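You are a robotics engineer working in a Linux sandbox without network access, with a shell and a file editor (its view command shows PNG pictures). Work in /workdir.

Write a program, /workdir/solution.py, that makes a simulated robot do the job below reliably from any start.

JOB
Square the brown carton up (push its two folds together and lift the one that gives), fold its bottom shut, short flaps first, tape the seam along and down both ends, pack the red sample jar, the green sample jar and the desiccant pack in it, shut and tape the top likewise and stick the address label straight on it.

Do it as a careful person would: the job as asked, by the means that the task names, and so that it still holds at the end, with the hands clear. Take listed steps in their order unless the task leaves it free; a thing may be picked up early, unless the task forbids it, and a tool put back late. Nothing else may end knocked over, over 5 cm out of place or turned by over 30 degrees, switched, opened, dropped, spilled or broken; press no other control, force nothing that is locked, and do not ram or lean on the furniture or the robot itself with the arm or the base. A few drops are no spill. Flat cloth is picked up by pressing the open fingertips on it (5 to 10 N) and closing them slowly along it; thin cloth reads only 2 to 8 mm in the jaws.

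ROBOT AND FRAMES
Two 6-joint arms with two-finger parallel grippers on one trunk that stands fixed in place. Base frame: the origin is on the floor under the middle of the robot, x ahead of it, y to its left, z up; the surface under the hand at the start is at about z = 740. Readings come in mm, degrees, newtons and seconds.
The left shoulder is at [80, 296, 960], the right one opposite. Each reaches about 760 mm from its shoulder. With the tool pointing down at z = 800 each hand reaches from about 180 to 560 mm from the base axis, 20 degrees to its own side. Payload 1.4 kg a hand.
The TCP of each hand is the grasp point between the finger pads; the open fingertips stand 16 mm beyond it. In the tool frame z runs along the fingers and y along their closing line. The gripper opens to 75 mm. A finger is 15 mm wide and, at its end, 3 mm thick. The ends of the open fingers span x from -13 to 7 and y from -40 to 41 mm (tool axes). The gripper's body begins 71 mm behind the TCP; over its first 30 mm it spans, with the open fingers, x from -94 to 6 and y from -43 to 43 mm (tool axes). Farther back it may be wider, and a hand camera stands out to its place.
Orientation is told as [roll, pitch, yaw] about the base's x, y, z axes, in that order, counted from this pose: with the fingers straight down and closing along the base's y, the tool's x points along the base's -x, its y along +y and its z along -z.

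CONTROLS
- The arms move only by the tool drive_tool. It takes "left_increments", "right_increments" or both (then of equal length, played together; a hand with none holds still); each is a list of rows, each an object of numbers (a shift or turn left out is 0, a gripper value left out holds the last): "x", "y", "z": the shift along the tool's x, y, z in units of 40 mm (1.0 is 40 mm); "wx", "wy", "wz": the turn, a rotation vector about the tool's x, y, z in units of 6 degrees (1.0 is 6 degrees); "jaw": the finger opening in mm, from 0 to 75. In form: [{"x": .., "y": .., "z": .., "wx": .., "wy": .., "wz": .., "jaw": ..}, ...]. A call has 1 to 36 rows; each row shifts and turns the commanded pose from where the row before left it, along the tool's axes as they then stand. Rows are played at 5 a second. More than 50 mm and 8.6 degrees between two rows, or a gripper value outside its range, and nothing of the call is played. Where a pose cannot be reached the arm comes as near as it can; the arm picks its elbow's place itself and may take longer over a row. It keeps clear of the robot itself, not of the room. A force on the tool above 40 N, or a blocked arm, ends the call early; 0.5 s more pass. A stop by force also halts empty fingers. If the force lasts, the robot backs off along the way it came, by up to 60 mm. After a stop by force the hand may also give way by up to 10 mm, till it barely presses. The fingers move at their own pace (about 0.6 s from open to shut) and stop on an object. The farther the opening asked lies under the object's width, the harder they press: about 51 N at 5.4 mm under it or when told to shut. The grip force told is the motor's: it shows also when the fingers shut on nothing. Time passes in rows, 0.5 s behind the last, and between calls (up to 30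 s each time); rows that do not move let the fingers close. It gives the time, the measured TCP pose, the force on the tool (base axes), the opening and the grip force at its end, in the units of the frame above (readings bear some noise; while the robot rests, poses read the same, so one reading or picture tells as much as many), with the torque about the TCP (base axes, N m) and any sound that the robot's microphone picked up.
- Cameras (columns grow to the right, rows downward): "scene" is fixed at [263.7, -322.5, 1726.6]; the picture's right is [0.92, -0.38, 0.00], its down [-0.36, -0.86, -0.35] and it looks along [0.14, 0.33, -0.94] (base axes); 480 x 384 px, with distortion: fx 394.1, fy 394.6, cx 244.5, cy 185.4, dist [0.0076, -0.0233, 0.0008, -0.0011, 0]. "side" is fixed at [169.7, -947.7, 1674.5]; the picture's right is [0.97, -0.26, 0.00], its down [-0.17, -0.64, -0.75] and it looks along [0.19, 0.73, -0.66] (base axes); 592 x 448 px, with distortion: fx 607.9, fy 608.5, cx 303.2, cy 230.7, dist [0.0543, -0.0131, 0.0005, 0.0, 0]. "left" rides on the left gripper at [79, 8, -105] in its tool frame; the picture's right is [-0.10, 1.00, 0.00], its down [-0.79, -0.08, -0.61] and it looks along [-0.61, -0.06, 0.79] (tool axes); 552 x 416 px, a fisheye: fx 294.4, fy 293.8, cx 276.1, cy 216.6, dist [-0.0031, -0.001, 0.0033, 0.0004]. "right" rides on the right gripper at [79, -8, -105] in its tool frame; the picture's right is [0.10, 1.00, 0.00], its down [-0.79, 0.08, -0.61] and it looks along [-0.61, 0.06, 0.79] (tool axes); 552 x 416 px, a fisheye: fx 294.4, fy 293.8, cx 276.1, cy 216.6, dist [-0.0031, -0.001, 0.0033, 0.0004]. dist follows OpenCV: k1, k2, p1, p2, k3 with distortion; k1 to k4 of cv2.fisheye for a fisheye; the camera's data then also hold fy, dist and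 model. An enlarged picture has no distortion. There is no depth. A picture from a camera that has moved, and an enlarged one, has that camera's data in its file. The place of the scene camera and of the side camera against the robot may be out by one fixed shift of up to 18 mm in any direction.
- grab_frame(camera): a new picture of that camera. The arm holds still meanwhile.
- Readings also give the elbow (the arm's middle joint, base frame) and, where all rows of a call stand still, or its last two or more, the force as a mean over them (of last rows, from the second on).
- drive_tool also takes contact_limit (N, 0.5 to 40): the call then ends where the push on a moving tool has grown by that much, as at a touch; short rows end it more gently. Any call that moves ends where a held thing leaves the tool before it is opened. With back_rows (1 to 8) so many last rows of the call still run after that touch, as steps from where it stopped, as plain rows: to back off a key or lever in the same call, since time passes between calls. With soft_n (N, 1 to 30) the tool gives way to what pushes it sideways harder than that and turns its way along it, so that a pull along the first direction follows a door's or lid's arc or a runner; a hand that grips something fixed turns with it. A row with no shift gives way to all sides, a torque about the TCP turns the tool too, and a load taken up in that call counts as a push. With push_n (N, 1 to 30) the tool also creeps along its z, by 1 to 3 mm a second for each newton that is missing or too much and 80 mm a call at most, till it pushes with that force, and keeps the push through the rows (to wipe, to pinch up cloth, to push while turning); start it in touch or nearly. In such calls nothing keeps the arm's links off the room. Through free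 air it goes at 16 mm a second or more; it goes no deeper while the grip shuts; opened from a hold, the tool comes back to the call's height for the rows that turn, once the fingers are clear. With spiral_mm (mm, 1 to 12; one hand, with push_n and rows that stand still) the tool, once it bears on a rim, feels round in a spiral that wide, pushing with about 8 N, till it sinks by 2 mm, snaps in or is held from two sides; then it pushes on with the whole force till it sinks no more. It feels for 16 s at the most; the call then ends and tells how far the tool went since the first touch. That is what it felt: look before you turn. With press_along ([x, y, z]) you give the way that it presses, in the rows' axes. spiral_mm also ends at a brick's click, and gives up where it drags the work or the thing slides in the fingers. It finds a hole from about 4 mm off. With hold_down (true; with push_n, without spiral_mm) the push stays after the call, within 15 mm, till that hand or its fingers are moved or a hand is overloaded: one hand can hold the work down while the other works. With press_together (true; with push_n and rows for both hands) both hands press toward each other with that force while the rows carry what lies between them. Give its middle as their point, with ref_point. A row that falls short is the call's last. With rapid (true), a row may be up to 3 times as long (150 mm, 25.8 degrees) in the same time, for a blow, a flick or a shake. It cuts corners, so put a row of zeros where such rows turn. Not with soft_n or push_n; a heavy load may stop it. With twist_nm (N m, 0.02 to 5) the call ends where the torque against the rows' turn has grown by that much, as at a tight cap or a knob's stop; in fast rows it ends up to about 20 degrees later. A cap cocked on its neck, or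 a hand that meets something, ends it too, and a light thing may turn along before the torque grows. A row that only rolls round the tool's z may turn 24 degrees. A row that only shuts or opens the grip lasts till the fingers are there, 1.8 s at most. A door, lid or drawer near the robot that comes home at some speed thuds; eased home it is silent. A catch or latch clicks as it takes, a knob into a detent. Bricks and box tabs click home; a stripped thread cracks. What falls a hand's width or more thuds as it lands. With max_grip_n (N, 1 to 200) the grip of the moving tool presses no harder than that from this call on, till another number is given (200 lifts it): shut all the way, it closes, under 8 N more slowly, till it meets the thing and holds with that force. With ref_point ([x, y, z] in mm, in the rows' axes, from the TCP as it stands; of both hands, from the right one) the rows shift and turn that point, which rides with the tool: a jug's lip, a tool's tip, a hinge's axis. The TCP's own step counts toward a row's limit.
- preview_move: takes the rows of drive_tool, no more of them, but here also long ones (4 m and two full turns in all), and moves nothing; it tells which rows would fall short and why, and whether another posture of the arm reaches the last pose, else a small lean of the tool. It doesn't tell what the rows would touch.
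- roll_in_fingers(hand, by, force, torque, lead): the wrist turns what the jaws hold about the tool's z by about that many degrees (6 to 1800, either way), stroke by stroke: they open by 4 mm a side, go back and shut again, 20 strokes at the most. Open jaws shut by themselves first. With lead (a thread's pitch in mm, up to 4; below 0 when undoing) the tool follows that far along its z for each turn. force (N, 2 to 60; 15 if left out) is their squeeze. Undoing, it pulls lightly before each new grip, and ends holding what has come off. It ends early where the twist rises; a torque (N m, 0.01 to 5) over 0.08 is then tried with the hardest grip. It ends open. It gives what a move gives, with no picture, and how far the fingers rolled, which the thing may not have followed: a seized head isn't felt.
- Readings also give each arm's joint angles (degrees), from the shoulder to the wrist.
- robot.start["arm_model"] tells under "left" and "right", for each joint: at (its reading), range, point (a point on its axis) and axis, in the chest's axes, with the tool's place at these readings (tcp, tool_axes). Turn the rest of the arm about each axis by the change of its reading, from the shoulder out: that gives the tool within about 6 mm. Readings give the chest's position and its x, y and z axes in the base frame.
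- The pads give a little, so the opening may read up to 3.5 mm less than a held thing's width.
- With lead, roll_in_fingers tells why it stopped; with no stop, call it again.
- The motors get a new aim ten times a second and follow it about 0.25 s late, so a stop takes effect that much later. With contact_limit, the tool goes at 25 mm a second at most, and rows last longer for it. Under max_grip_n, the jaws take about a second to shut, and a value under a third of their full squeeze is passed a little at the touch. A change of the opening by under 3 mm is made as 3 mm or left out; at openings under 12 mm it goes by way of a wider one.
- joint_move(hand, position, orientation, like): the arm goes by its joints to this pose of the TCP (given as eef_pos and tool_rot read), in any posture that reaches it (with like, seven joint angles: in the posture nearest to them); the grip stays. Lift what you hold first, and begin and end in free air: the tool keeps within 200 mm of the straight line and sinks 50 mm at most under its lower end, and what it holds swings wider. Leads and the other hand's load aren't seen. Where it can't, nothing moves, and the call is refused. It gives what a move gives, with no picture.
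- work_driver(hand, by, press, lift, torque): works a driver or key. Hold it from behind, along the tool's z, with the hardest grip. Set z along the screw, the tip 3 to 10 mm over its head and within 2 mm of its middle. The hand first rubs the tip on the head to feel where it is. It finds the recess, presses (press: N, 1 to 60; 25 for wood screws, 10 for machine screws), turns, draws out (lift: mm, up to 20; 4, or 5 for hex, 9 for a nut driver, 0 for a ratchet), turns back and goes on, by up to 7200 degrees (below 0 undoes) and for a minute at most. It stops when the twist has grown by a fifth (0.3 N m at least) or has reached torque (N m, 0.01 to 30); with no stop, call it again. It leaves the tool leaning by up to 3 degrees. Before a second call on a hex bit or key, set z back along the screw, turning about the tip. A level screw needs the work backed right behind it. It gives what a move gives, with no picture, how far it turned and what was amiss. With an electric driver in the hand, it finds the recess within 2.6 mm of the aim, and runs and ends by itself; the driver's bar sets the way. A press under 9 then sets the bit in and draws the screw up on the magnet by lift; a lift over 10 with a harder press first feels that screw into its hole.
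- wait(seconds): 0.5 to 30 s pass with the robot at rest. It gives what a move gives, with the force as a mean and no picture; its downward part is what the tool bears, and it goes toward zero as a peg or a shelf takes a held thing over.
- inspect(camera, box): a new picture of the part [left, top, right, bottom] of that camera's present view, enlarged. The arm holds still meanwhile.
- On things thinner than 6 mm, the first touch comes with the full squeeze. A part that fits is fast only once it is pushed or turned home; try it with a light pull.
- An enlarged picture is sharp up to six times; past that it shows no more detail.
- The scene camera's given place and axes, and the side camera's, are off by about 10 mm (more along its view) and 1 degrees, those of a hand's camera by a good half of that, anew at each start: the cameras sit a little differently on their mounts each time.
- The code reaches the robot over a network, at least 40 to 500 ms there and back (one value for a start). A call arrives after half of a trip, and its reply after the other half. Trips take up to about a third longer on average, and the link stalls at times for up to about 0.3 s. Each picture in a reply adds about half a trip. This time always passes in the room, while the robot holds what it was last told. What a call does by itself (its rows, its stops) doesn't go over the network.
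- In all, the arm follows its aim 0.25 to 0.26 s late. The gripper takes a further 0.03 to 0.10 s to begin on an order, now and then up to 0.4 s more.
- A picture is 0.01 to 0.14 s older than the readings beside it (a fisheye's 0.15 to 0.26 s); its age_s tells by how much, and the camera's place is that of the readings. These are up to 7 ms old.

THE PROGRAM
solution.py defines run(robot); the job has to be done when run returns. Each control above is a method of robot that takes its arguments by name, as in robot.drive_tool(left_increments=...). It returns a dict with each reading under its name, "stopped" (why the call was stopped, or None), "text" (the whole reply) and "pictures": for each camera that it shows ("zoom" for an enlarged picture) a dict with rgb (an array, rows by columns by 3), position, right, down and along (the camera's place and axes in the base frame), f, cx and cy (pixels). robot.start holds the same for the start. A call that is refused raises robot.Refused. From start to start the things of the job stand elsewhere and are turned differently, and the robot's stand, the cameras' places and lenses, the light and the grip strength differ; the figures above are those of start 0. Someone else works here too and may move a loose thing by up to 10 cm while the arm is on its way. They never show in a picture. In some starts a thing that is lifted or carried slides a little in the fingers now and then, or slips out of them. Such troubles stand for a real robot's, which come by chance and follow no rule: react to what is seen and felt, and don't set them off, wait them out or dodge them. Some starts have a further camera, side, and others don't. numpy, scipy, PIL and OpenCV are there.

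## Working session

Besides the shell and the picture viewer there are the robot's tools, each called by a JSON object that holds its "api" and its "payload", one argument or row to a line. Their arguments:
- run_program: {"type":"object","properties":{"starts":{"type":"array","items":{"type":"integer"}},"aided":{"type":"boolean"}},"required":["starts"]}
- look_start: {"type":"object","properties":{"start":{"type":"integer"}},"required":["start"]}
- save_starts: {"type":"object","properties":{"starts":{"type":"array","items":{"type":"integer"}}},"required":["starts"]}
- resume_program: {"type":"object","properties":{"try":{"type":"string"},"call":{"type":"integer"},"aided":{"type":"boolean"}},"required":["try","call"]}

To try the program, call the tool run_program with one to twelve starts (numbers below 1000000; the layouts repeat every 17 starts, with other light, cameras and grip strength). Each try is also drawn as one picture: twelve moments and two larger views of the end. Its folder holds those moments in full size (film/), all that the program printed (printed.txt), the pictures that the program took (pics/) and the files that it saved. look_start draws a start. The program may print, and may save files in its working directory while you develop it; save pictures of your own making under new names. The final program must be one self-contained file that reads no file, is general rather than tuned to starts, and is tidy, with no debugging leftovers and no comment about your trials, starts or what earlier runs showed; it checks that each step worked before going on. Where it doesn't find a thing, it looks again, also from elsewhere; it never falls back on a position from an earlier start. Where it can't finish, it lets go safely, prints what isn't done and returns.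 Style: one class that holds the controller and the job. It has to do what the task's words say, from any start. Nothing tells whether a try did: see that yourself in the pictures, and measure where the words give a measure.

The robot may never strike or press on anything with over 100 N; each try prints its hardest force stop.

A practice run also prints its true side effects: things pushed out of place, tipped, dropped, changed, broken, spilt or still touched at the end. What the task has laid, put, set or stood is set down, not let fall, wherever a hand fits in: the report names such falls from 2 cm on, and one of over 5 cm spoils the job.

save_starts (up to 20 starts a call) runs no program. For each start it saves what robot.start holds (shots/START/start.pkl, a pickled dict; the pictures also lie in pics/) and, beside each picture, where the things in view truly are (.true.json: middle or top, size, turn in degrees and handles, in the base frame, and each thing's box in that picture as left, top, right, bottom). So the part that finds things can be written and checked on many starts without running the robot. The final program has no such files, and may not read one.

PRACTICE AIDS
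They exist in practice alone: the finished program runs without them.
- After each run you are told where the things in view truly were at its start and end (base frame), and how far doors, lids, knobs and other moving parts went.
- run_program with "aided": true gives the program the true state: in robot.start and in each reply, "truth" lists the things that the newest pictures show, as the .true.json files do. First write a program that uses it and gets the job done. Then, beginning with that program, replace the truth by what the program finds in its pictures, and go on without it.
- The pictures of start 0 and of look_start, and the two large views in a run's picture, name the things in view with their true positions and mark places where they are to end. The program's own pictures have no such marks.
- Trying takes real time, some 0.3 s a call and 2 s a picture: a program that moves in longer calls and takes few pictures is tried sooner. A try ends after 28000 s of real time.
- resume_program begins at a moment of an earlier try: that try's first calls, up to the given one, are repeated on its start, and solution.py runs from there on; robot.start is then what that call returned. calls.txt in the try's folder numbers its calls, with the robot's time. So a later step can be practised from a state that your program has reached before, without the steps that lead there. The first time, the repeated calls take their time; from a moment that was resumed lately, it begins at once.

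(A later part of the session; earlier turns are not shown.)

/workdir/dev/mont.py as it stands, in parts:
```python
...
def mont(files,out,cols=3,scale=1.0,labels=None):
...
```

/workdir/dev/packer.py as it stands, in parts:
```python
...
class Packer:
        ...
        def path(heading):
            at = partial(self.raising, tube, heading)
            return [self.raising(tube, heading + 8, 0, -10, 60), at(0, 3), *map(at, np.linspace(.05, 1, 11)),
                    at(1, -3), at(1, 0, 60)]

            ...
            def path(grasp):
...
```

```bash
cd /workdir && cat src/e_close.py
```

```text
    # ---- folding the flaps

    def facing(self, heading):
        """Describe the standing carton from the end that lies nearest to a heading."""
        if abs(wrap(self.carton[2] - heading)) > 90:
            self.carton[2] += 180
            self.carton[4:] = np.roll(self.carton[4:], 2)
        self.carton[2] = heading + wrap(self.carton[2] - heading)
        return self.carton[:3].copy()

    def on_flap(self, place, side, angle, along=102, pitch=80, force=0, up=0, back=0, radius=55):
        """A hand that pinches a long flap at some angle; with a force it folds the flap and holds the carton down."""
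        bend, (c, s) = rx(side * angle), cs(self.carton[3])
        point = vec(-80 * c * side, 80 * s * side, HINGE[self.stance] + up) + bend @ (along, CARD / 2 * side, radius)
        torque = side * (.5 - .055 * force * cs(angle)[1]) * (force > 0) * EX
        return local(place, point, bend @ aim(180, pitch), -force * EZ, (0, 0, back), torque)

    def bring(self, heading, shift=0, slack=0):
        """Slide and turn the standing carton to a station: folded, between the fingertips; open, by a long flap."""
        for _ in range(4):
            now, goal = self.facing(heading), self.stations[heading] - shift * EY
            near = norm((now - goal) * (.7, 1, 2.5)) < self.slack + slack
            if near and now[0] > self.near_edge + 85 * (heading == TAPING):
                return
            self.make_room()
            if self.carton[[4, 6]].min() > 22:
                self.drag(goal)
                self.locate()
                continue
            goal = now + (goal - now) / max(1, abs(goal[2] - now[2]) / 70)

            def path(grasp):
                hand, side, turn, along, pitch = grasp
                angle = self.carton[5 + side]

                def at(share, up, back=0):
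                    return self.on_flap(now + (goal - now) * share + (0, 0, turn), side * round(cs(turn)[0]), angle,
                                        along, pitch, 0, up, back)

                sliding = [at(f, 4) for f in np.linspace(0, 1, 6)]
                return {hand: [at(0, 30, 45), at(0, 0), *sliding, at(1, -2), at(1, 30, 45)]}

            grasps = product((RIGHT, LEFT), (-1, 1), (0, 180), (0, 40, -40, 90), (20, 35, 50, 65))
            (hand, path), = path(self.choose(sorted(grasps, key=lambda g: abs(g[3])), path)).items()
            self.approach({hand: path[0]}, 60)
            self.move({hand: path[1]})
            self.pinch_card(hand)
            self.expect(goal)
            self.move({hand: path[2:-1]}, hold=1)
            self.grip(hand, 50)
            self.move({hand: path[-1]})
            self.locate()
        raise RuntimeError('the carton does not get to its station')

    def fold_pair(self, place, flaps, hinge, reach, torque, end, postures):
        """Overbend the flaps to the left and right of a place, both at once so that the carton does not slide.
        One that is ahead is pressed nearer to its hinge and harder."""
        rest = dict(zip(HANDS, self.carton[flaps]))
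        first = min(rest.values())

        def tip(hand, change, angle, off=4, share=0):
            lead = max(min(rest[hand], 60) - angle, 0)
            (c, s), side, radius = cs(angle + lead), SIDE[hand], reach - lead / 3.5
            point = (0, side * (hinge[0] - radius * s + off * c), HINGE[self.stance] + hinge[1] + radius * c + off * s)
            axes = aim(*vec(*postures[hand]) + (side * change[0], change[1] - max(angle - 70, 0) / 5, 0))
            return local(place, point, axes, vec(0, -side * c, -s) * share * torque / radius)

        def tips(change):
            moments = [(first, 40), (first, 10), (first, 4, .3),
                       *((angle, 4, min(1, .3 + (angle - first) / 10)) for angle in np.linspace(first + 3, end, 15)),
                       (end - 20, 4), (end - 40, 10), (end - 50, 45)]
            return {hand: [tip(hand, change, *moment) for moment in moments] for hand in HANDS}

        paths = tips(self.choose(product((0, 15, 30), (0, -7, -14)), tips, opening=0))
        self.approach({hand: path[0] for hand, path in paths.items()}, 0)
        self.move({hand: path[1:-3] for hand, path in paths.items()}, step=8, hold=2)
        self.carton[flaps] = end * .55
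        self.expect()
        self.move({hand: path[-3:] for hand, path in paths.items()})

    def fold_short(self):
        self.bring(90, slack=20)
        self.fold_pair(self.facing(90) - (0, 0, 90), [5, 7], (116, -3), 62, 330, 124,
                       {LEFT: (-90, 52, 0), RIGHT: (90, 52, 0)})

    def roll_flap(self, flap, rest):
        """Pinch a long flap and fold it as far as it takes to get onto the short ones."""
        self.move({LEFT: flap(rest)})
        self.pinch_card(LEFT)
        self.move({LEFT: [flap(angle, force=5) for angle in np.linspace(rest, 35, 4)]}, step=8, turn=4)
        require(self.miss(LEFT) < 18, 'a long flap has jammed')

    def overbend(self, flap):
        self.move({LEFT: [flap(55, force=5), flap(77, force=5)]}, step=8, turn=5, hold=1)
        self.move({LEFT: [flap(60, force=2), flap(40)]}, step=8, turn=5)

    def fold_far(self):
        """Overbend the far long flap, while the right hand's open fingers keep the short ones down."""
        self.bring(90)
        place, rest = self.facing(90), self.carton[4]
        flap, heading = partial(self.on_flap, place, -1), -92 if self.tries[self.stance, 'fold_far'] < 2 else -102

        def wedge(height, pitch, y, force=0):
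            return local(place, (0, y, HINGE[self.stance] + height), aim(heading, pitch), -force * EZ)

        self.approach({LEFT: flap(rest, 160, up=15), RIGHT: wedge(105, 26, 30)}, {LEFT: 50, RIGHT: 75})
        self.move({RIGHT: [wedge(60, 14, 38), wedge(30, 8, 50), wedge(-28, 4, 57, 6)]}, step=12)
        self.roll_flap(flap, rest)
        self.move({LEFT: [flap(angle, force=5) for angle in (29, 29, 36, 48)],
                   RIGHT: [wedge(-18, 4, 57), wedge(12, 7, 56), wedge(55, 14, 46), wedge(105, 26, 33)]}, turn=5)
        self.park(RIGHT)
        self.overbend(flap)
        self.expect(flaps=(40, 85, self.carton[6], 85))
        self.grip(LEFT, 30)
        self.move({LEFT: flap(40, 160, up=15)}, step=20)

    def fold_near(self):
        """Overbend the near long flap, and turn the carton by it for taping."""
        self.bring(90)
        place, goal = self.facing(90), self.stations[TAPING] + (0, 0, 180)
        (far, rest), flap = self.carton[[4, 6]], partial(self.on_flap, place, 1)
        require(far > 22, 'the far flap is open')
        self.approach({LEFT: flap(rest, 160, up=15)}, 50)
        self.roll_flap(flap, rest)
        self.overbend(flap)
        self.expect(goal, flaps=(far, 85, 40, 85))
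        flap = partial(self.on_flap, goal, 1, 40)
        self.move({LEFT: [*(self.on_flap(at, 1, 40, up=8) for at in np.linspace(place, goal, 6)), flap(up=-2)]}, turn=5)
        self.grip(LEFT, 24)
        self.move({LEFT: flap(115, radius=105)}, step=20)

    def press_long(self):
        """Press both long flaps right down, so that they come to rest within one hand's span."""
        self.bring(TAPING)
        self.fold_pair(self.facing(TAPING), [6, 4], (81, 0), 58, 600, 90, {LEFT: (-45, 62, -30), RIGHT: (90, 58, 50)})

    # ---- taping

    @staticmethod
    def wielding(grasp, roller, axes, force=(0, 0, 0), weight=4.3):
        """The right hand on the gun, whose roller is to be at a point and press with a force."""
        shift, turn = grasp
        torque = np.cross(axes @ (BALANCE - ROLLER) / 1000, weight * EZ)
        return way(roller, axes @ turn, force + weight * EZ, (ROLLER - shift) @ turn, torque)

    def on_gun(self, grasp, place, up=0, weight=0):
        return self.wielding(grasp, spot(place, ROLLER + (29 + up) * EZ), rz(place[2]), weight=weight)

    def plan_gun(self, grasp, *places):
        return {RIGHT: [self.on_gun(grasp, place, up) for place in places for up in (0, 85)]}

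    def take_gun(self, grasp):
        place = self.place['gun']
        self.transit(RIGHT, self.on_gun(grasp, place, 85), jaw=62)
        self.confirm('gun', RIGHT)
        self.move({RIGHT: self.on_gun(grasp, place, -4)}, step=10, hold=1)
        self.grip(RIGHT, 0)
        require(17 < self.width(RIGHT) < 27, 'the gun is not in the fingers')
        del self.things['gun']
        self.held = RIGHT, 'gun', partial(self.lay_gun, place)
        self.gun_home = place if self.gun_home is None else self.gun_home
        pitch = rotvec(rz(-place[2]) @ self.pose(RIGHT)[1] @ grasp[1].T)[1]
        self.grasp, self.load[RIGHT] = (grasp[0], ry(pitch) @ grasp[1]), (GUN - grasp[0]) @ grasp[1]

    def sight_gun(self, lifted):
        """See how the gun sits in the fingers: lying, how deep; lifted, how far it has rocked."""
        camera, (shift, turn) = self.view(self.shoot(RIGHT)), self.grasp
        position, axes = self.pose(RIGHT, camera['joints'])

        def grasp(x):
            return shift + x * (1, 1, not lifted), ry(x[2] * lifted) @ turn

        def score(x):
            shift, turn = grasp(x)
            return self.overlap(camera, [(hue, position + (points - 29 * EZ - shift) @ turn @ axes.T)
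                                         for hue, points in ROLL])

        x = climb(score, (0, 0, 0), (6, 3, 5))[0]
        self.grasp = grasp(x)
        require(norm(x) < 15, 'the gun has slid in the fingers')

    def lay_gun(self, place, over=90):
        self.transit(RIGHT, self.on_gun(self.grasp, place, over, 4.3), step=25)
        lowering = [self.on_gun(self.grasp, place, 12, 4.3), self.on_gun(self.grasp, place)]
        self.move({RIGHT: lowering}, step=8, turn=4, hold=1)
        self.note('gun', place)
        self.release(RIGHT, 62)
        self.move({RIGHT: self.on_gun(self.grasp, place, 85)})

    def swing_gun(self):
        """Push the end of the handle round toward the robot."""
        start, end = (spot(self.place['gun'], point) for point in ((-40, -35, 28), (-25, 65, 28)))
        self.shove('gun', start, end, product((-30, 0, -60), (25, 45)))
        self.look_for('gun')

    def shift_gun(self, goal):
        def plan(grasp):
            return self.plan_gun(grasp, self.place['gun'], goal)

        if self.best(FORWARD, plan, without=('gun',), opening=62) is None:
            self.swing_gun()
        self.take_gun(self.choose(FORWARD, plan, without=('gun',), opening=62))
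        self.move({RIGHT: self.on_gun(self.grasp, self.place['gun'], 20, 4.3)}, step=10)
        self.lay_gun(goal, 20)
        self.look_for('gun')

    def gun_astray(self):
        return self.gun_home is not None and norm((self.place['gun'] - self.gun_home) * (1, 1, 2)) > 25

    def return_gun(self):
        self.look_for('gun')
        self.shift_gun(self.gun_home)

    def ready_gun(self, zone, grasps):
        """See that the gun lies clear of a zone, and so that it can be taken by some grasps."""
        def fits(place, margin, grasps):
            bounds = self.bounds('gun', place)
            behind = distance(corners(bounds).reshape(-1, 3), self.things['placard']).min()
            return (min(distance(zone, bounds).min(), behind) > 2 * margin
                    and all(self.room(self.plan_gun(grasp, place), ('gun',), 62) > margin for grasp in grasps))

        if fits(self.place['gun'], 4, grasps):
            return
        now = self.place['gun']
        places = [vec(x, now[1] + y, heading) for x in np.arange(max(self.near_edge + 10, 280), 540, 20)
                  for y in range(-160, 121, 20) for heading in (-5, 10, 25, 35, 45)]
        places.sort(key=lambda place: norm(spot(place, BALANCE) - spot(now, BALANCE)) + abs(place[2] - 30))
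        wishes = [(margin, [FORWARD[1], *wanted]) for wanted in ([REVERSED], grasps) for margin in (10, 5)]
        goal = next((place for wish in wishes for place in places if fits(place, *wish)), None)
        require(goal is not None, 'there is no place for the gun')
        self.shift_gun(goal)

    def tape(self):
        """Hold the long flaps shut and run the gun up the far end, along the seam and down the near end."""
        self.bring(TAPING)
        self.look_for('gun')
        self.ready_gun(self.make_room(), [REVERSED])
        place, top = self.facing(TAPING), HINGE[self.stance] + CARD
        turn, aside = rz(place[2]), 3

        def roller(x, z, lean, push=0, weight=0):
            point = spot(place, (x, aside * (z > 0), top + z))
            return self.wielding(self.grasp, point, turn @ rx(90) @ rz(lean - 90), turn @ (push, 0, -weight))

        def rolling():
            return (self.point(RIGHT, (ROLLER - self.grasp[0]) @ self.grasp[1]) - spot(place, top * EZ)) @ turn

        def astride(x, y, z, force=0):
            return local(place, (x, y, top + z), aim(0, 32 + z / 12), -force * EZ)

        def amid(heading, z, push=0):
            return local(place, (-15, 4, top + z), aim(heading, 52 + z / 8, -60), push * (heading / 10 - 6) * EZ)

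        amid = partial(amid, self.choose((-60, -55, -50, -45), lambda heading: {LEFT: [amid(heading, 30)]}, good=5))
        self.approach({LEFT: astride(-75, 0, 100)}, 75)
        self.move({LEFT: [astride(-75, 0, 50 * (1 - f), 14 * f) for f in np.linspace(0, 1, 6)]}, step=10)
        self.move({LEFT: [astride(-75, 0, 0, force) for force in (22, 22, 14)]}, step=10, jaw=45)
        self.rival = self.stance, self.carton.copy()
        self.expect(flaps=[90] * 4)
        self.take_gun(REVERSED)
        self.sight_gun(False)
        self.move({RIGHT: self.on_gun(self.grasp, self.place['gun'], 90, 4.3)}, step=12)
        self.transit(RIGHT, roller(165, -50, 8), step=25)
        self.sight_gun(True)
        self.move({RIGHT: [roller(131, -50, 8), roller(131, -50, 8, -5)]}, step=6, hold=2)
        self.move({RIGHT: [roller(131, -30, 8, -6), roller(131, -8, 8, -6)]}, step=6)
        self.move({RIGHT: [roller(131, -8, 8), roller(135, 34, 14), roller(102, 34, 14)]}, step=8, hold=1)
        self.move({RIGHT: [roller(102, 12, 14), roller(102, 12, 14, 0, 8)]}, step=6, hold=1)
        require(abs(rolling()[2] - 12) < 10, 'the roller is not on top')
        aside -= rolling()[1]
        self.move({RIGHT: [roller(106, 12, 14, 0, 8), roller(52, 12, 15, 0, 10)]}, step=6)
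        self.move({LEFT: [astride(-75, 0, 0), astride(-92, 0, 28), astride(-140, 60, 60)]}, step=12)
        self.park(LEFT)
        for legs in (((-20, 20, 9),), ((-55, 25, 9), (-88, 35, 8))):
            aside -= .7 * rolling()[1]
            self.move({RIGHT: [roller(x, 12, lean, 0, weight) for x, lean, weight in legs]}, step=7, hold=1)
        astray = rolling() - (-88, 0, 12)
        self.move({RIGHT: roller(-109 - astray[0], 12, 35, 0, 8)}, step=6, hold=1)
        top, aside = top + astray[2], 0
        round_corner = [roller(-106, 14, 35), roller(-112, 26, 42), roller(-146, 22, 50), roller(-146, -16, 55)]
        self.move({RIGHT: round_corner}, step=6)
        self.transit(LEFT, amid(30), jaw=0)
        self.move({LEFT: [amid(0), amid(0, 1)]}, step=8)
        self.move({RIGHT: [roller(-131, -16, 55), roller(-131, -16, 55, 5.5)]}, step=6, hold=1)
        self.move({RIGHT: roller(-131, -55, 58, 5.5)}, step=6, hold=1)
        self.move({RIGHT: roller(-131, -55, 36, 5)}, step=6, turn=4)
        self.move({RIGHT: [roller(-131, -55, 36), roller(-170, -55, 45)]}, step=10)
        self.stroked = True
        self.move({LEFT: [amid(0), amid(30)]})
        self.park(LEFT)
        self.move({RIGHT: roller(-170, 100, 25)}, step=10)
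        self.lay_gun(self.place['gun'])

    def inspect_tape(self):
        """See whether the tape runs along the whole seam and far enough down both ends."""
        place, top = self.facing(TAPING), HINGE[self.stance] + CARD

        def taped(points, *cameras):
            lines = spot(place, np.array(points)[:, None] + np.outer((-50, -8, 8, 50), EY))
            contrasts = [sample(camera['warm'], project(camera, lines)) @ (-1, 1, 1, -1) for camera in cameras]
            return (np.fmax.reduce(contrasts) > .22).all()

        self.transit(RIGHT, (*self.pose(RIGHT, LOOKOUT), np.zeros(6)))
        (scene, left, right), lookout = self.cameras, self.view(self.shoot(RIGHT))
        far, near = ([(x, 0, top - z) for z in (14, 23, 32, 41)] for x in (118.4, -118.4))
        seam = [(x, 0, top) for x in np.linspace(-108, 108, 19)]
        if taped(far, lookout) and taped(near, left) and taped(seam, scene, right):
            self.taped.add(self.stance)
        self.stroked = False

    # ---- turning over

    def roll_quarter(self):
        """Squeeze the long walls, with the hands level so that their tips grip, and roll the carton a quarter turn."""
        heading, along, low, high, goal, shift, stance = {
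            INVERTED: (TAPING, 0, 117, 118.4, moved(self.stations[ROLLING], -14, 0), 14, ON_END),
            ON_END: (ROLLING, -44, 118.4, 98, vec(480, self.stations[TAPING][1] + 15, -38), 0, UPRIGHT)}[self.stance]
        self.bring(heading, slack=16 * (self.stance == ON_END))
        start = moved(self.facing(heading), along, 0)

        def squeeze(posture, angle, up=0, force=8, out=0, weight=0):
            aside, (turn, roll), base = posture
            axes = {LEFT: aim(turn, 78, roll), RIGHT: ry(base + angle) @ rx(90) @ DOWN @ ry(12.5)}
            place, height = start + (goal - aside * vec(.8, 1, 0) - start) * angle / 90, vec(low, high) @ cs(angle) + up
            return {hand: local(place, (0, side * (83.4 + out), height), axes[hand], (0, -side * force, weight),
                                at=(-5, 0, 16)) for hand, side in SIDE.items()}

        def plan(posture):
            moments = (0, 15, 0, 30), (0,), (45,), (90, -3), (90, 15, 0, 30)
            return both(*(squeeze(posture, *moment) for moment in moments))

        postures = product((0, 15, 30), ((-45, -45), (-41, -55), (-47, -75), (-47, -100)), (248, 243, 253, 238, 233))
        posture = self.choose(postures, plan, good=6, without=('carton', 'gun', *GOODS))
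        self.make_room(plan(posture))
        at = partial(squeeze, posture)
        self.approach(at(0, 15, 0, 30), {LEFT: 0, RIGHT: 60})
        self.move(both(at(0, 0, 0, 5), at(0, 0, 0, -1), at(0)), step=6, hold=1)
        require(max(map(self.miss, HANDS)) < 20, 'the carton is not between the fingers')
        self.rival, self.stance = (self.stance, self.carton.copy()), stance
        self.expect(moved(goal - posture[0] * vec(.8, 1, 0), shift, 0), 90, [90 * (stance == ON_END)] * 4)
        for angles in ((0, 10, 20), (30, 40, 50), (60, 70, 80, 90)):
            self.move(both(*(at(angle, 16, weight=.9) for angle in angles)), step=10, turn=4)
            require(max(map(self.miss, HANDS)) < 25, 'the carton has slipped')
        self.move(both(at(90, -3), at(90, -1, 0), at(90, 0, 0, 10), at(90, 15, 0, 30)), step=8)
```

```bash
cd /workdir && ls runs/110_start116/pics/*.png | xargs -n1 basename | tr '\n' ' ' ; echo; cat runs/110_start116/pics/567_zoom.json | head -c 900; echo; head -5 runs/110_start116/calls.txt; cat dev/mont.py
```

```text
000_left.png 000_right.png 000_scene.png 000_side.png 006_scene.png 009_left.png 011_left.png 014_left.png 016_left.png 019_left.png 021_left.png 024_left.png 027_left.png 030_right.png 032_right.png 035_right.png 037_right.png 040_right.png 042_right.png 045_right.png 047_right.png 048_zoom.png 049_zoom.png 052_right.png 055_zoom.png 056_left.png 057_right.png 060_left.png 062_left.png 077_left.png 078_right.png 085_zoom.png 086_left.png 087_right.png 089_left.png 092_left.png 105_left.png 106_right.png 119_zoom.png 120_left.png 121_right.png 125_left.png 126_right.png 143_zoom.png 144_left.png 145_right.png 147_left.png 156_zoom.png 157_left.png 159_right.png 162_left.png 163_right.png 170_zoom.png 171_left.png 172_right.png 176_left.png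 177_right.png 190_zoom.png 191_left.png 192_right.png 194_left.png 206_zoom.png 207_left.png 208_right.png 211_left.png 212_right.png 218_zoom.png 219_left.png 220_right.png 222_right.png 224_right.png 234_right.png 236_left.png 240_right.png 244_right.png 247_right.png 277_zoom.png 278_left.png 279_right.png 281_right.png 284_zoom.png 285_left.png 286_right.png 289_left.png 290_right.png 299_zoom.png 300_left.png 301_right.png 304_left.png 305_right.png 314_zoom.png 315_left.png 316_right.png 318_left.png 321_right.png 331_zoom.png 332_left.png 333_right.png 335_left.png 337_left.png 347_zoom.png 348_left.png 349_right.png 351_left.png 354_right.png 364_zoom.png 365_left.png 366_right.png 368_left.png 375_zoom.png 376_left.png 377_right.png 379_left.png 381_left.png 391_zoom.png 392_left.png 393_right.png 395_left.png 398_right.png 408_zoom.png 409_left.png 410_right.png 413_left.png 414_right.png 420_zoom.png 421_left.png 422_right.png 425_left.png 426_right.png 438_zoom.png 439_left.png 440_right.png 442_left.png 453_zoom.png 454_left.png 455_right.png 458_left.png 459_right.png 464_zoom.png 465_left.png 466_right.png 469_right.png 471_left.png 475_right.png 478_right.png 481_right.png 509_zoom.png 510_left.png 511_right.png 513_right.png 515_zoom.png 516_left.png 517_right.png 519_left.png 526_zoom.png 536_zoom.png 537_left.png 538_right.png 539_zoom.png 550_zoom.png 551_left.png 552_right.png 554_right.png 556_right.png 565_right.png 567_zoom.png 568_left.png 569_right.png 
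{"position": [388.7, 131.8, 1769.1], "right": [-0.5877, -0.8091, 0.0], "down": [-0.7906, 0.5742, -0.2127], "along": [0.1721, -0.125, -0.9771], "f": 604.5, "cx": 120.7, "cy": 192.9, "age_s": 0.084}
1 3.9 s drive_tool
2 4.9 s joint_move
3 8.4 s drive_tool
4 9.3 s joint_move
5 9.5 s grab_frame
import sys,cv2,numpy as np
def mont(files,out,cols=3,scale=1.0,labels=None):
    ims=[cv2.imread(f) if isinstance(f,str) else f for f in files]
    h=max(i.shape[0] for i in ims);w=max(i.shape[1] for i in ims)
    rows=(len(ims)+cols-1)//cols
    M=np.zeros((rows*h,cols*w,3),np.uint8)
    for k,i in enumerate(ims):
        r,c=divmod(k,cols);M[r*h:r*h+i.shape[0],c*w:c*w+i.shape[1]]=i
        t=labels[k] if labels else (files[k][-28:] if isinstance(files[k],str) else str(k))
        cv2.putText(M,t,(c*w+3,r*h+14),0,0.5,(0,255,255),1)
    if scale!=1: M=cv2.resize(M,None,fx=scale,fy=scale,interpolation=cv2.INTER_AREA if scale<1 else cv2.INTER_CUBIC)
    cv2.imwrite(out,M)
if __name__=='__main__':
    mont(sys.argv[4:],sys.argv[1],int(sys.argv[2]),float(sys.argv[3]))
```

```bash
cd /workdir && cat > dev/ends.py <<'EOF'
import sys,glob,os,cv2,numpy as np
sys.path.insert(0,'/workdir/dev')
from mont import mont
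def crop(f):
    im=cv2.imread(f); b,g,r=[im[...,i].astype(float) for i in range(3)]
    m=((r-b)/(r+g+b+1)>.17)&(r>50)
    m=cv2.morphologyEx(m.astype(np.uint8),cv2.MORPH_OPEN,np.ones((5,5)))
    n,l,st,c=cv2.connectedComponentsWithStats(m)
    k=1+np.argmax(st[1:,4]); x,y,w,h=st[k,:4]; s=max(w,h)//2+8; cx,cy=x+w//2,y+h//2
    p=cv2.copyMakeBorder(im,300,300,300,300,cv2.BORDER_CONSTANT)
    o=cv2.resize(p[cy+300-s:cy+300+s,cx+300-s:cx+300+s],(190,190),interpolation=cv2.INTER_CUBIC)
    return np.clip(o*(150/np.percentile(o[...,2],80)),0,255).astype(np.uint8)
run=sys.argv[1]; ims=[];labs=[]
for s in sys.argv[2].split(','):
    fs=sorted(glob.glob(f'/workdir/runs/{run}_start{s}/pics/*.png')); k=[os.path.basename(f)[4:-4] for f in fs]; n=[int(os.path.basename(f)[:3]) for f in fs]
    found=[i for i in range(1,len(fs)-4) if k[i:i+5]==['zoom','left','right','right','zoom'] and n[i]-n[i-1]>20]
    print(s,[n[i] for i in found])
    for i,name in zip(found[-2:],('bot','top')):
        for j,w in ((1,'near'),(3,'far')):
            ims.append(crop(fs[i+j])); labs.append(f'{s} {name} {w}')
mont(ims,'/tmp/m.png',8,1,labs)
EOF
python3 dev/ends.py 110 115,116,117,118,119,120,121,122,123,124,125,126
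```

```text
115 [300, 536]
116 [277, 509]
117 [264, 581]
118 [268, 502]
119 [254, 511]
120 [278, 510]
121 [333, 562]
122 [253, 471]
123 [264, 489]
124 [305, 520]
125 [292, 524]
126 [312, 544]
```

View /tmp/m.png

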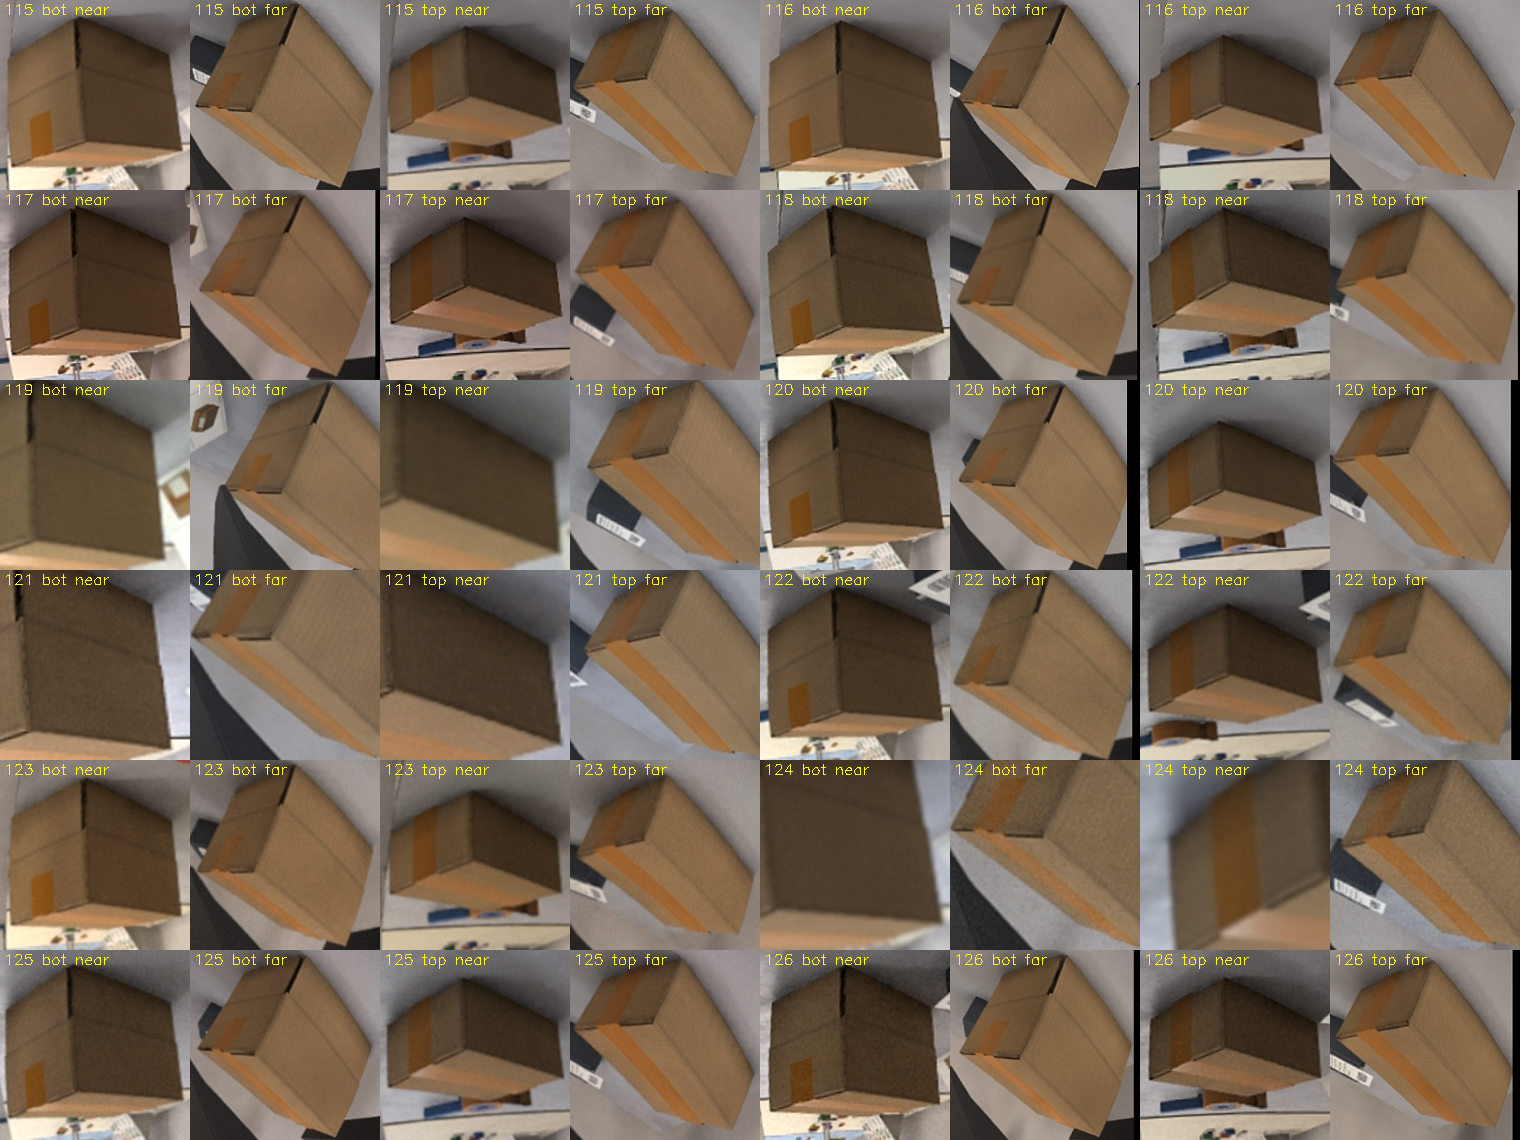

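```bash
cd /workdir && python3 dev/mont.py /tmp/m.png 3 0.8 runs/110_start119/pics/255_left.png runs/110_start121/pics/334_left.png runs/110_start124/pics/306_left.png runs/110_start119/pics/512_left.png runs/110_start121/pics/563_left.png runs/110_start124/pics/521_left.png
```

```text
(no output)
```

View /tmp/m.png

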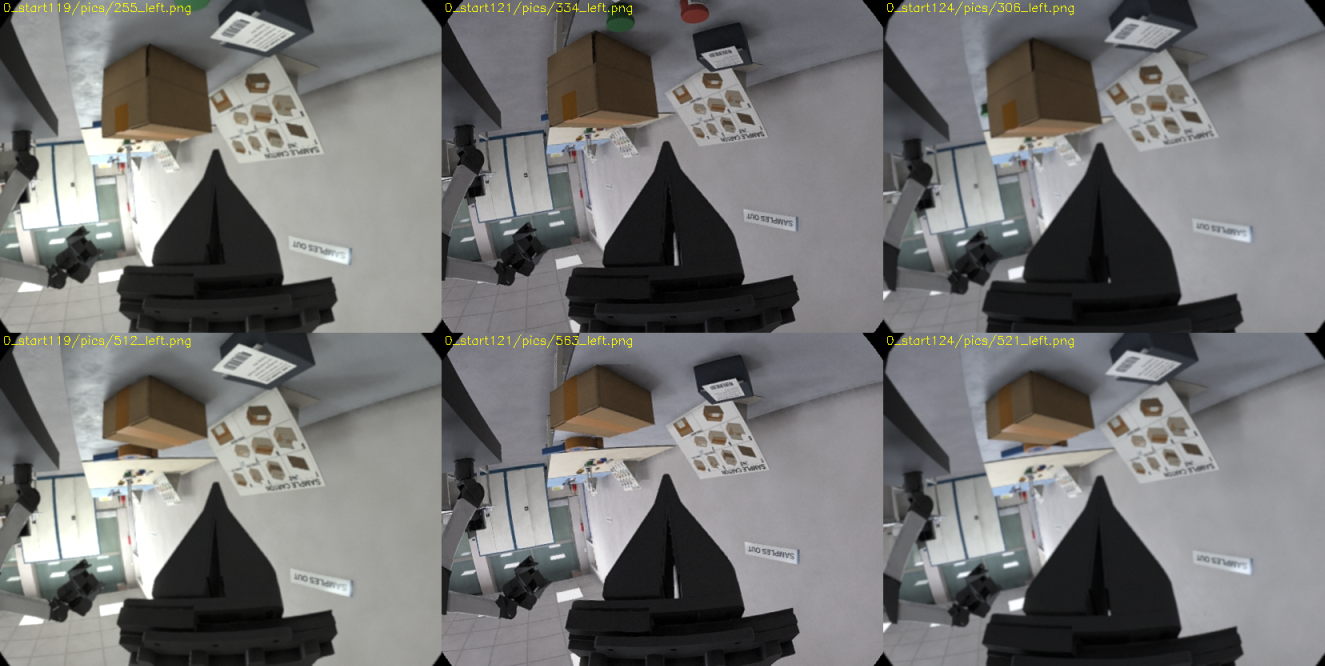

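```bash
cd /workdir && cat src/f_fill.py
```

```text
    # ---- the goods

    def look_for(self, name):
        """Find a thing again, from above where it was and then from further off."""
        last = self.place[name]
        hand = RIGHT if name == 'gun' or last[1] < -40 else LEFT
        middle = spot(last, (100 * (name == 'gun'), 0, 0))
        self.park(OTHER[hand])
        for shift, height in (((0, 0, 0), 290), ((0, 0, 0), 380), ((-60, -60, 0), 330), ((-60, 80, 0), 330)):
            place = self.find(name, self.look_from_above(hand, middle + shift, height), last)
            if place is not None:
                return self.note(name, place)
        self.park(hand)
        place = self.find(name, self.view(self.shoot('scene')))
        require(place is not None, f'the {name} is lost')
        self.note(name, place)

    def confirm(self, name, hand):
        """Make sure, from the waiting hand, that a thing has not been moved."""
        camera, last = self.view(self.shoot(hand)), self.place[name]
        seen, (x, y) = self.find(name, camera, last), last[:2] - camera['position'][:2]
        sight, doubt = rz(np.degrees(np.arctan2(y, x))), (34 if name == 'gun' else 20, 10, 12)
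        if seen is not None and norm(wrap(seen - last, vec(2000, 2000, 180)) @ sight / doubt) > 1:
            self.note(name, seen)
            raise RuntimeError(f'the {name} has been moved')

    def inside(self, place):
        """Whether a place lies in the open carton."""
        offset = vec(*(place - self.carton[:3])[:2], 0) @ rz(self.carton[2])
        return self.stance == UPRIGHT and (abs(offset[:2]) < (115, 80)).all()

    def holding(self, name, place, pitch, share=0):
        """A hand on one of the goods, or some share of the way up into the free; the place's heading is the hand's."""
        up = 2 * CARD + 188 * share if self.inside(place) else 70 * share
        point = up * EZ + ((-17, 0, 19) if name == 'pack' else (0, 0, 30))
        return local(place, point, aim(0, max(pitch, up / 3.5 - 27)), at=(-4, 0, 2))

    def plan_grasp(self, name, hand, pitch, place):
        return {hand: [self.holding(name, place, pitch, share) for share in (0, .25, .65, 1)]}

    def grasp_at(self, name, place, hand, pitch, least=2, beside=()):
        """The place with the heading from which a hand best gets at one of the goods there, or None."""
        headings = (place[2], wrap(place[2] + 180)) if name == 'pack' else sorted(range(-90, 121, 15), key=abs)
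        places = [vec(*place[:2], heading) for heading in headings]
        return self.best(places, partial(self.plan_grasp, name, hand, pitch), least=least, without=(name,),
                         opening=68, beside=beside)

    def carry(self, name, hand, pitch, pick, drop):
        path = self.plan_grasp(name, hand, pitch, pick)[hand]
        self.park(OTHER[hand])
        self.transit(hand, path[-1], jaw=70)
        self.confirm(name, hand)
        self.move({hand: path[-2::-1]}, step=10, hold=1)
        self.grip(hand, 0, max_grip_n=30)
        self.held = hand, name, partial(self.set_down, name, hand, pitch, pick)
        self.load[hand] = (corners(self.things.pop(name))[0] - path[0][0]) @ path[0][1]
        require(18 < self.width(hand) < 56, f'the {name} is not in the fingers')
        self.move({hand: path[1:]})
        self.set_down(name, hand, pitch, drop)

    def set_down(self, name, hand, pitch, place):
        path = self.plan_grasp(name, hand, pitch, place)[hand]
        self.transit(hand, path[-1], step=25)
        self.move({hand: path[-2::-1]}, step=10, hold=1)
        require(self.width(hand) > 15, f'the {name} has slipped')
        self.note(name, place)
        self.release(hand, min(self.width(hand) + 14, 75))
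        self.move({hand: path[1:]})

    def touch(self, moments, postures, opening, without):
        """Take the fingertips of the handier hand through some moments: (point, height over it, push)."""
        def plan(option):
            return {option[0]: [way(point + up * EZ, aim(*option[1]), -push * EZ) for point, up, push in moments]}

        (hand, path), = plan(self.choose(product(HANDS, postures), plan, without=without, opening=opening)).items()
        self.park(OTHER[hand])
        self.transit(hand, shifted(path[0], 25 * EZ), jaw=opening)
        self.move({hand: [*path, shifted(path[-1], 25 * EZ)]}, step=6)

    def shove(self, name, start, end, postures):
        self.touch([(start, 40, 0), (start, 0, 0), (end, 0, 0), (end, 40, 0)], postures, 0, (name,))

    def level_pack(self):
        """See from two sides how the pack has fallen, and tip it over if it stands on an edge or an end."""
        near = self.place['pack']
        cameras = [self.look_from_above(RIGHT if near[1] < -40 else LEFT, near + (0, y, 0), 330) for y in (65, -65)]
        fits = []
        for length, width, height, weight in ((45, 24, 24, 1), (45, 12, 48, .8), (24, 12, 90, .66)):
            parts = [('white', 2, 0, 0, length, width), ('white', -1, 0, 0, length + 12, width + 12)]
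            place, score = self.match(cameras, near, (170, 170), TABLE + height - 2, parts, range(0, 180, 6),
                                      without=[self.things['feeder'], self.things['placard']])
            fits.append((score * weight, place, height))
        score, place, height = max(fits, key=lambda fit: fit[0])
        again = self.tries[self.stance, 'level_pack'] % 4 > 0
        self.fallen = again and score > .25 and height > 24 and not self.inside(place)
        if self.fallen:
            others = joined(boxes for name, boxes in self.things.items() if name != 'pack')
            landings = np.array([spot(place, (0, side * (12 + height / 2), 12)) for side in (1, -1)])
            side = 1 - 2 * np.minimum(distance(landings, others), landings[:, 0] - self.near_edge).argmax()
            start, end = (spot(place, (0, side * y, .8 * height)) for y in (-50, 18))
            self.things['pack'] = box(spot(place, height / 2 * EZ), place[2], (45, 12, height / 2))
            self.shove('pack', start, end, product((0, -30, 30, 60, -60), (20, 40, 55)))
            self.note('pack', moved(place, 0, side * (12 + height / 2)))

    def push_out(self, name, others):
        """Push a thing with the fingers' straight edge to where it is easier to grasp."""
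        now, (centres, frames, halves) = self.place[name], self.things['feeder']
        feeder = centres + vec((0, 0, 0), (0, 0, 42)), frames, halves + vec((0, 0, 0), (12, 12, -18))
        outline = corners(self.things[name])[0] if name == 'pack' else drum(*now[:2], 25, TABLE, TABLE + 40)
        rise = np.ptp(outline[:, 2]) - 10

        def worth(push):
            shift = rz(push[0]) @ (push[1], 0, 0)
            halfway, there = (distance(outline + shift * share, others).min() for share in (.5, 1))
            x, y, _ = now + shift
            brink = max(self.near_edge + 50 - x, 0)
            return min(there, 45) + 5 * min(halfway, 0) - np.hypot(x - 380, y - 60) / 4 - 9 * brink

        def plan(option):
            (heading, length), hand, sway, lean = option
            axes, rear = ry(lean) @ rx(sway) @ aim(180, 0), ((outline - now) @ rz(heading))[:, 0].min()
            back, aside = rise * np.tan(np.radians((max(lean, 0), sway)))
            start = vec(rear - 14 - back, np.clip(aside / 2, -9, 9), 10 + 13 * abs(cs(sway)[1]))
            end = start + (length + 10, 0, 0)
            points = start - 70 * axes[:, 2], start, (start + end) / 2, end, end - 14 * EX - 70 * axes[:, 2]
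            return {hand: [local((*now[:2], heading), point, axes) for point in points]}

        pushes = sorted(product(range(0, 360, 15), (45, 85)), key=worth, reverse=True)[:26]
        options = list(product(pushes, HANDS, (0, 35, -35, 18, -18, 60, -60), (0, 25, -25, 45)))
        for opening, least in ((22, -2), (0, -9)):
            option = self.best(options, plan, 2, least, without=(name, 'feeder'), beside=[feeder], opening=opening)
            if option:
                break
        require(option, f'the {name} cannot be got at')
        (hand, path), = plan(option).items()
        self.park(OTHER[hand])
        self.transit(hand, path[0], jaw=opening)
        self.move({hand: path[1:]}, step=7)
        self.note(name, now + rz(option[0][0]) @ (option[0][1], 0, 0))
        self.look_for(name)

    def put_aside(self, name, zone):
        """Move one of the goods to a free spot beside a zone, if it can be to one from which it can be packed."""
        now, reach = self.place[name], 20 * (name == 'pack')
        others = joined(boxes for other, boxes in self.things.items() if other != name)
        spots = np.array(list(product(np.arange(max(self.near_edge + 40 + reach, 280), 620, 20),
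                                      np.arange(-440, self.place['label'][1] + 200, 20), [TABLE + 20])))
        spots = spots[(cdist(spots, zone).min(1) > 42 + reach) & (distance(spots, others) > 44 + reach)]
        crowded = np.maximum(62 + reach - distance(spots, others), 0)
        spots = spots[np.argsort(norm(spots[:, :2] - now[:2]) + 2 * norm(spots[:, :2] - (330, -30)) + 20 * crowded)]
        picks = [(hand, pitch, self.grasp_at(name, now, hand, pitch)) for hand in HANDS for pitch in (10, 25, 40, 48)]
        picks = sorted((pick for pick in picks if pick[2] is not None),
                       key=lambda pick: -min(6, self.room(self.plan_grasp(name, *pick), (name,), 68)))
        if not picks:
            return self.push_out(name, others)
        station = self.stations[SLOTS[name][0]]
        carton = box(spot(station, 92 * EZ), station[2], (119, 84, 92))
        for handy, at, heading in product((True, False), spots, (60, 30, 90, 0) if name == 'pack' else [0]):
            place = vec(*at[:2], heading)
            if not handy or self.grasp_at(name, place, RIGHT, SLOTS[name][2], 6, [carton]) is not None:
                for hand, pitch, pick in picks:
                    drop = self.grasp_at(name, place, hand, pitch)
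                    if drop is not None:
                        return self.carry(name, hand, pitch, pick, drop)
        raise RuntimeError(f'there is no free spot for the {name}')

    def pack(self):
        """Set the next of the goods into the carton, or first bring it nearer if it lies too far off."""
        name = GOODS[len(self.packed)]
        heading, ahead, pitch = SLOTS[name]
        self.bring(heading)
        zone = self.make_room()
        self.look_for(name)
        pick = self.grasp_at(name, self.place[name], RIGHT, pitch)
        if pick is not None:
            self.carry(name, RIGHT, pitch, pick, moved(self.facing(heading), ahead, 0))
        elif not self.inside(self.place[name]):
            return self.put_aside(name, zone)
        self.packed.append(name)
        del self.things[name]
```

```bash
cd /workdir && for s in 117 119 121; do echo "== $s"; ls runs/110_start$s/pics/*.png | xargs -n1 basename | sed 's/.png//;s/_left/L/;s/_right/R/;s/_zoom/Z/;s/_scene/S/' | tr '\n' ' '; echo; done
```

```text
== 117
000L 000R 000S 000_side 006S 008L 011L 013L 016L 018L 021L 023L 026L 029R 031R 034R 036R 039R 041R 044R 046R 047Z 048Z 051R 054Z 055L 057R 060L 064R 079L 080R 087Z 088L 089R 093L 094R 107Z 108L 109R 112L 113R 130Z 131L 132R 134L 143Z 144L 145R 149L 150R 157Z 158L 159R 163L 164R 177Z 178L 179R 181L 193Z 194L 195R 198L 199R 205Z 206L 207R 209R 211R 221R 223L 228R 231R 234R 264Z 265L 266R 269R 271Z 272L 273R 276L 277R 286Z 287L 288R 291L 292R 301Z 302L 303R 305L 308R 318Z 319L 320R 322L 324L 334Z 335L 336R 338L 341R 351Z 352L 353R 355L 362Z 363L 364R 366L 371L 373Z 374L 375R 377L 381L 385R 392R 396R 398R 405Z 406L 407R 409R 411R 422Z 423L 424R 426R 428R 430Z 431L 432R 434R 436R 438R 440R 442S 446L 448Z 449L 450R 452L 454L 464Z 465L 466R 468L 471R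 480Z 481L 482R 486L 487R 492Z 493L 494R 497L 498R 511Z 512L 513R 515L 525Z 526L 527R 530L 531R 536Z 537L 538R 541R 543L 547R 550R 553R 581Z 582L 584R 586R 588Z 589L 590R 592L 599Z 608Z 609L 611R 612Z 622Z 623L 624R 626R 628R 638R 640Z 641L 642R 
== 119
000L 000R 000S 000_side 006S 009L 011L 014L 016L 019L 021L 024L 027L 030R 032R 035R 037R 040R 043R 045R 048R 049Z 050Z 053R 055Z 056L 058R 061R 063R 074R 080L 081R 088Z 089L 090R 094L 095R 108Z 109L 110R 113L 114R 131Z 132L 133R 135L 144Z 145L 146R 150L 151R 158Z 159L 160R 164L 165R 178Z 179L 180R 182L 194Z 195L 196R 199L 200R 206Z 207L 208R 210R 212L 217R 220R 223R 254Z 255L 256R 258R 260Z 261L 262R 266L 267R 275Z 276L 277R 281L 282R 290Z 291L 292R 295L 298R 308Z 309L 310R 312L 314L 323Z 324L 325R 328L 331R 341Z 342L 343R 345L 352Z 353L 354R 356L 358L 368Z 369L 370R 372L 374L 376Z 377L 378R 380L 382L 392Z 393L 394R 396L 399R 409Z 410L 411R 414L 415R 421Z 422L 423R 426L 427R 439Z 440L 441R 443L 454Z 455L 456R 459L 460R 465Z 466L 467R 470R 472L 476R 479R 482R 511Z 512L 513R 515R 517Z 518L 519R 521L 528Z 538Z 539L 540R 541Z 552Z 553L 554R 556R 558R 567R 569Z 570L 571R 
== 121
000L 000R 000S 000_side 006S 009L 011L 014L 016L 019L 021L 024L 026L 030R 032R 035R 037R 040R 042R 045R 047R 048Z 049Z 053R 056Z 057L 058R 061R 065L 068L 079Z 080L 082R 084L 087L 089Z 090L 091R 094L 096L 111L 112R 118Z 119L 120R 124L 125R 131Z 132L 133R 137L 138R 144Z 145L 146R 149R 151R 161R 166L 167R 173Z 174L 175R 178L 179R 191Z 192L 193R 196L 197R 213Z 215L 216R 218L 227Z 228L 229R 232L 233R 240Z 241L 242R 245L 246R 259Z 260L 261R 264L 274Z 275L 276R 280L 281R 286Z 287L 288R 291R 293L 297R 300R 304R 333Z 334L 335R 337R 340Z 341L 342R 345L 346R 354Z 355L 356R 359L 362R 375L 376R 384Z 385L 386R 388L 390L 400Z 401L 402R 404L 407R 417Z 418L 419R 421R 423R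 432Z 433L 434R 437L 444Z 445L 446R 448L 451R 461Z 462L 463R 466L 467R 472Z 473L 474R 477L 478R 491Z 492L 493R 495L 505Z 507L 508R 511L 512R 517Z 518L 519R 521R 523L 527R 530R 534R 562Z 563L 564R 566R 568Z 569L 570R 572L 580Z 589Z 590L 591R 592Z 603Z 604L 605R 607R 609R 618R 620Z 621L 622R 
```

```bash
cd /workdir && p=runs/110_start119/pics; q=runs/110_start121/pics; r=runs/110_start117/pics; python3 dev/mont.py /tmp/m.png 4 0.7 $p/368_zoom.png $p/372_left.png $p/374_left.png $p/376_zoom.png $p/380_left.png $p/382_left.png $p/392_zoom.png $p/399_right.png $r/422_zoom.png $r/426_right.png $r/428_right.png $r/430_zoom.png $r/434_right.png $r/442_scene.png $r/446_left.png $r/448_zoom.png
```

```text
(no output)
```

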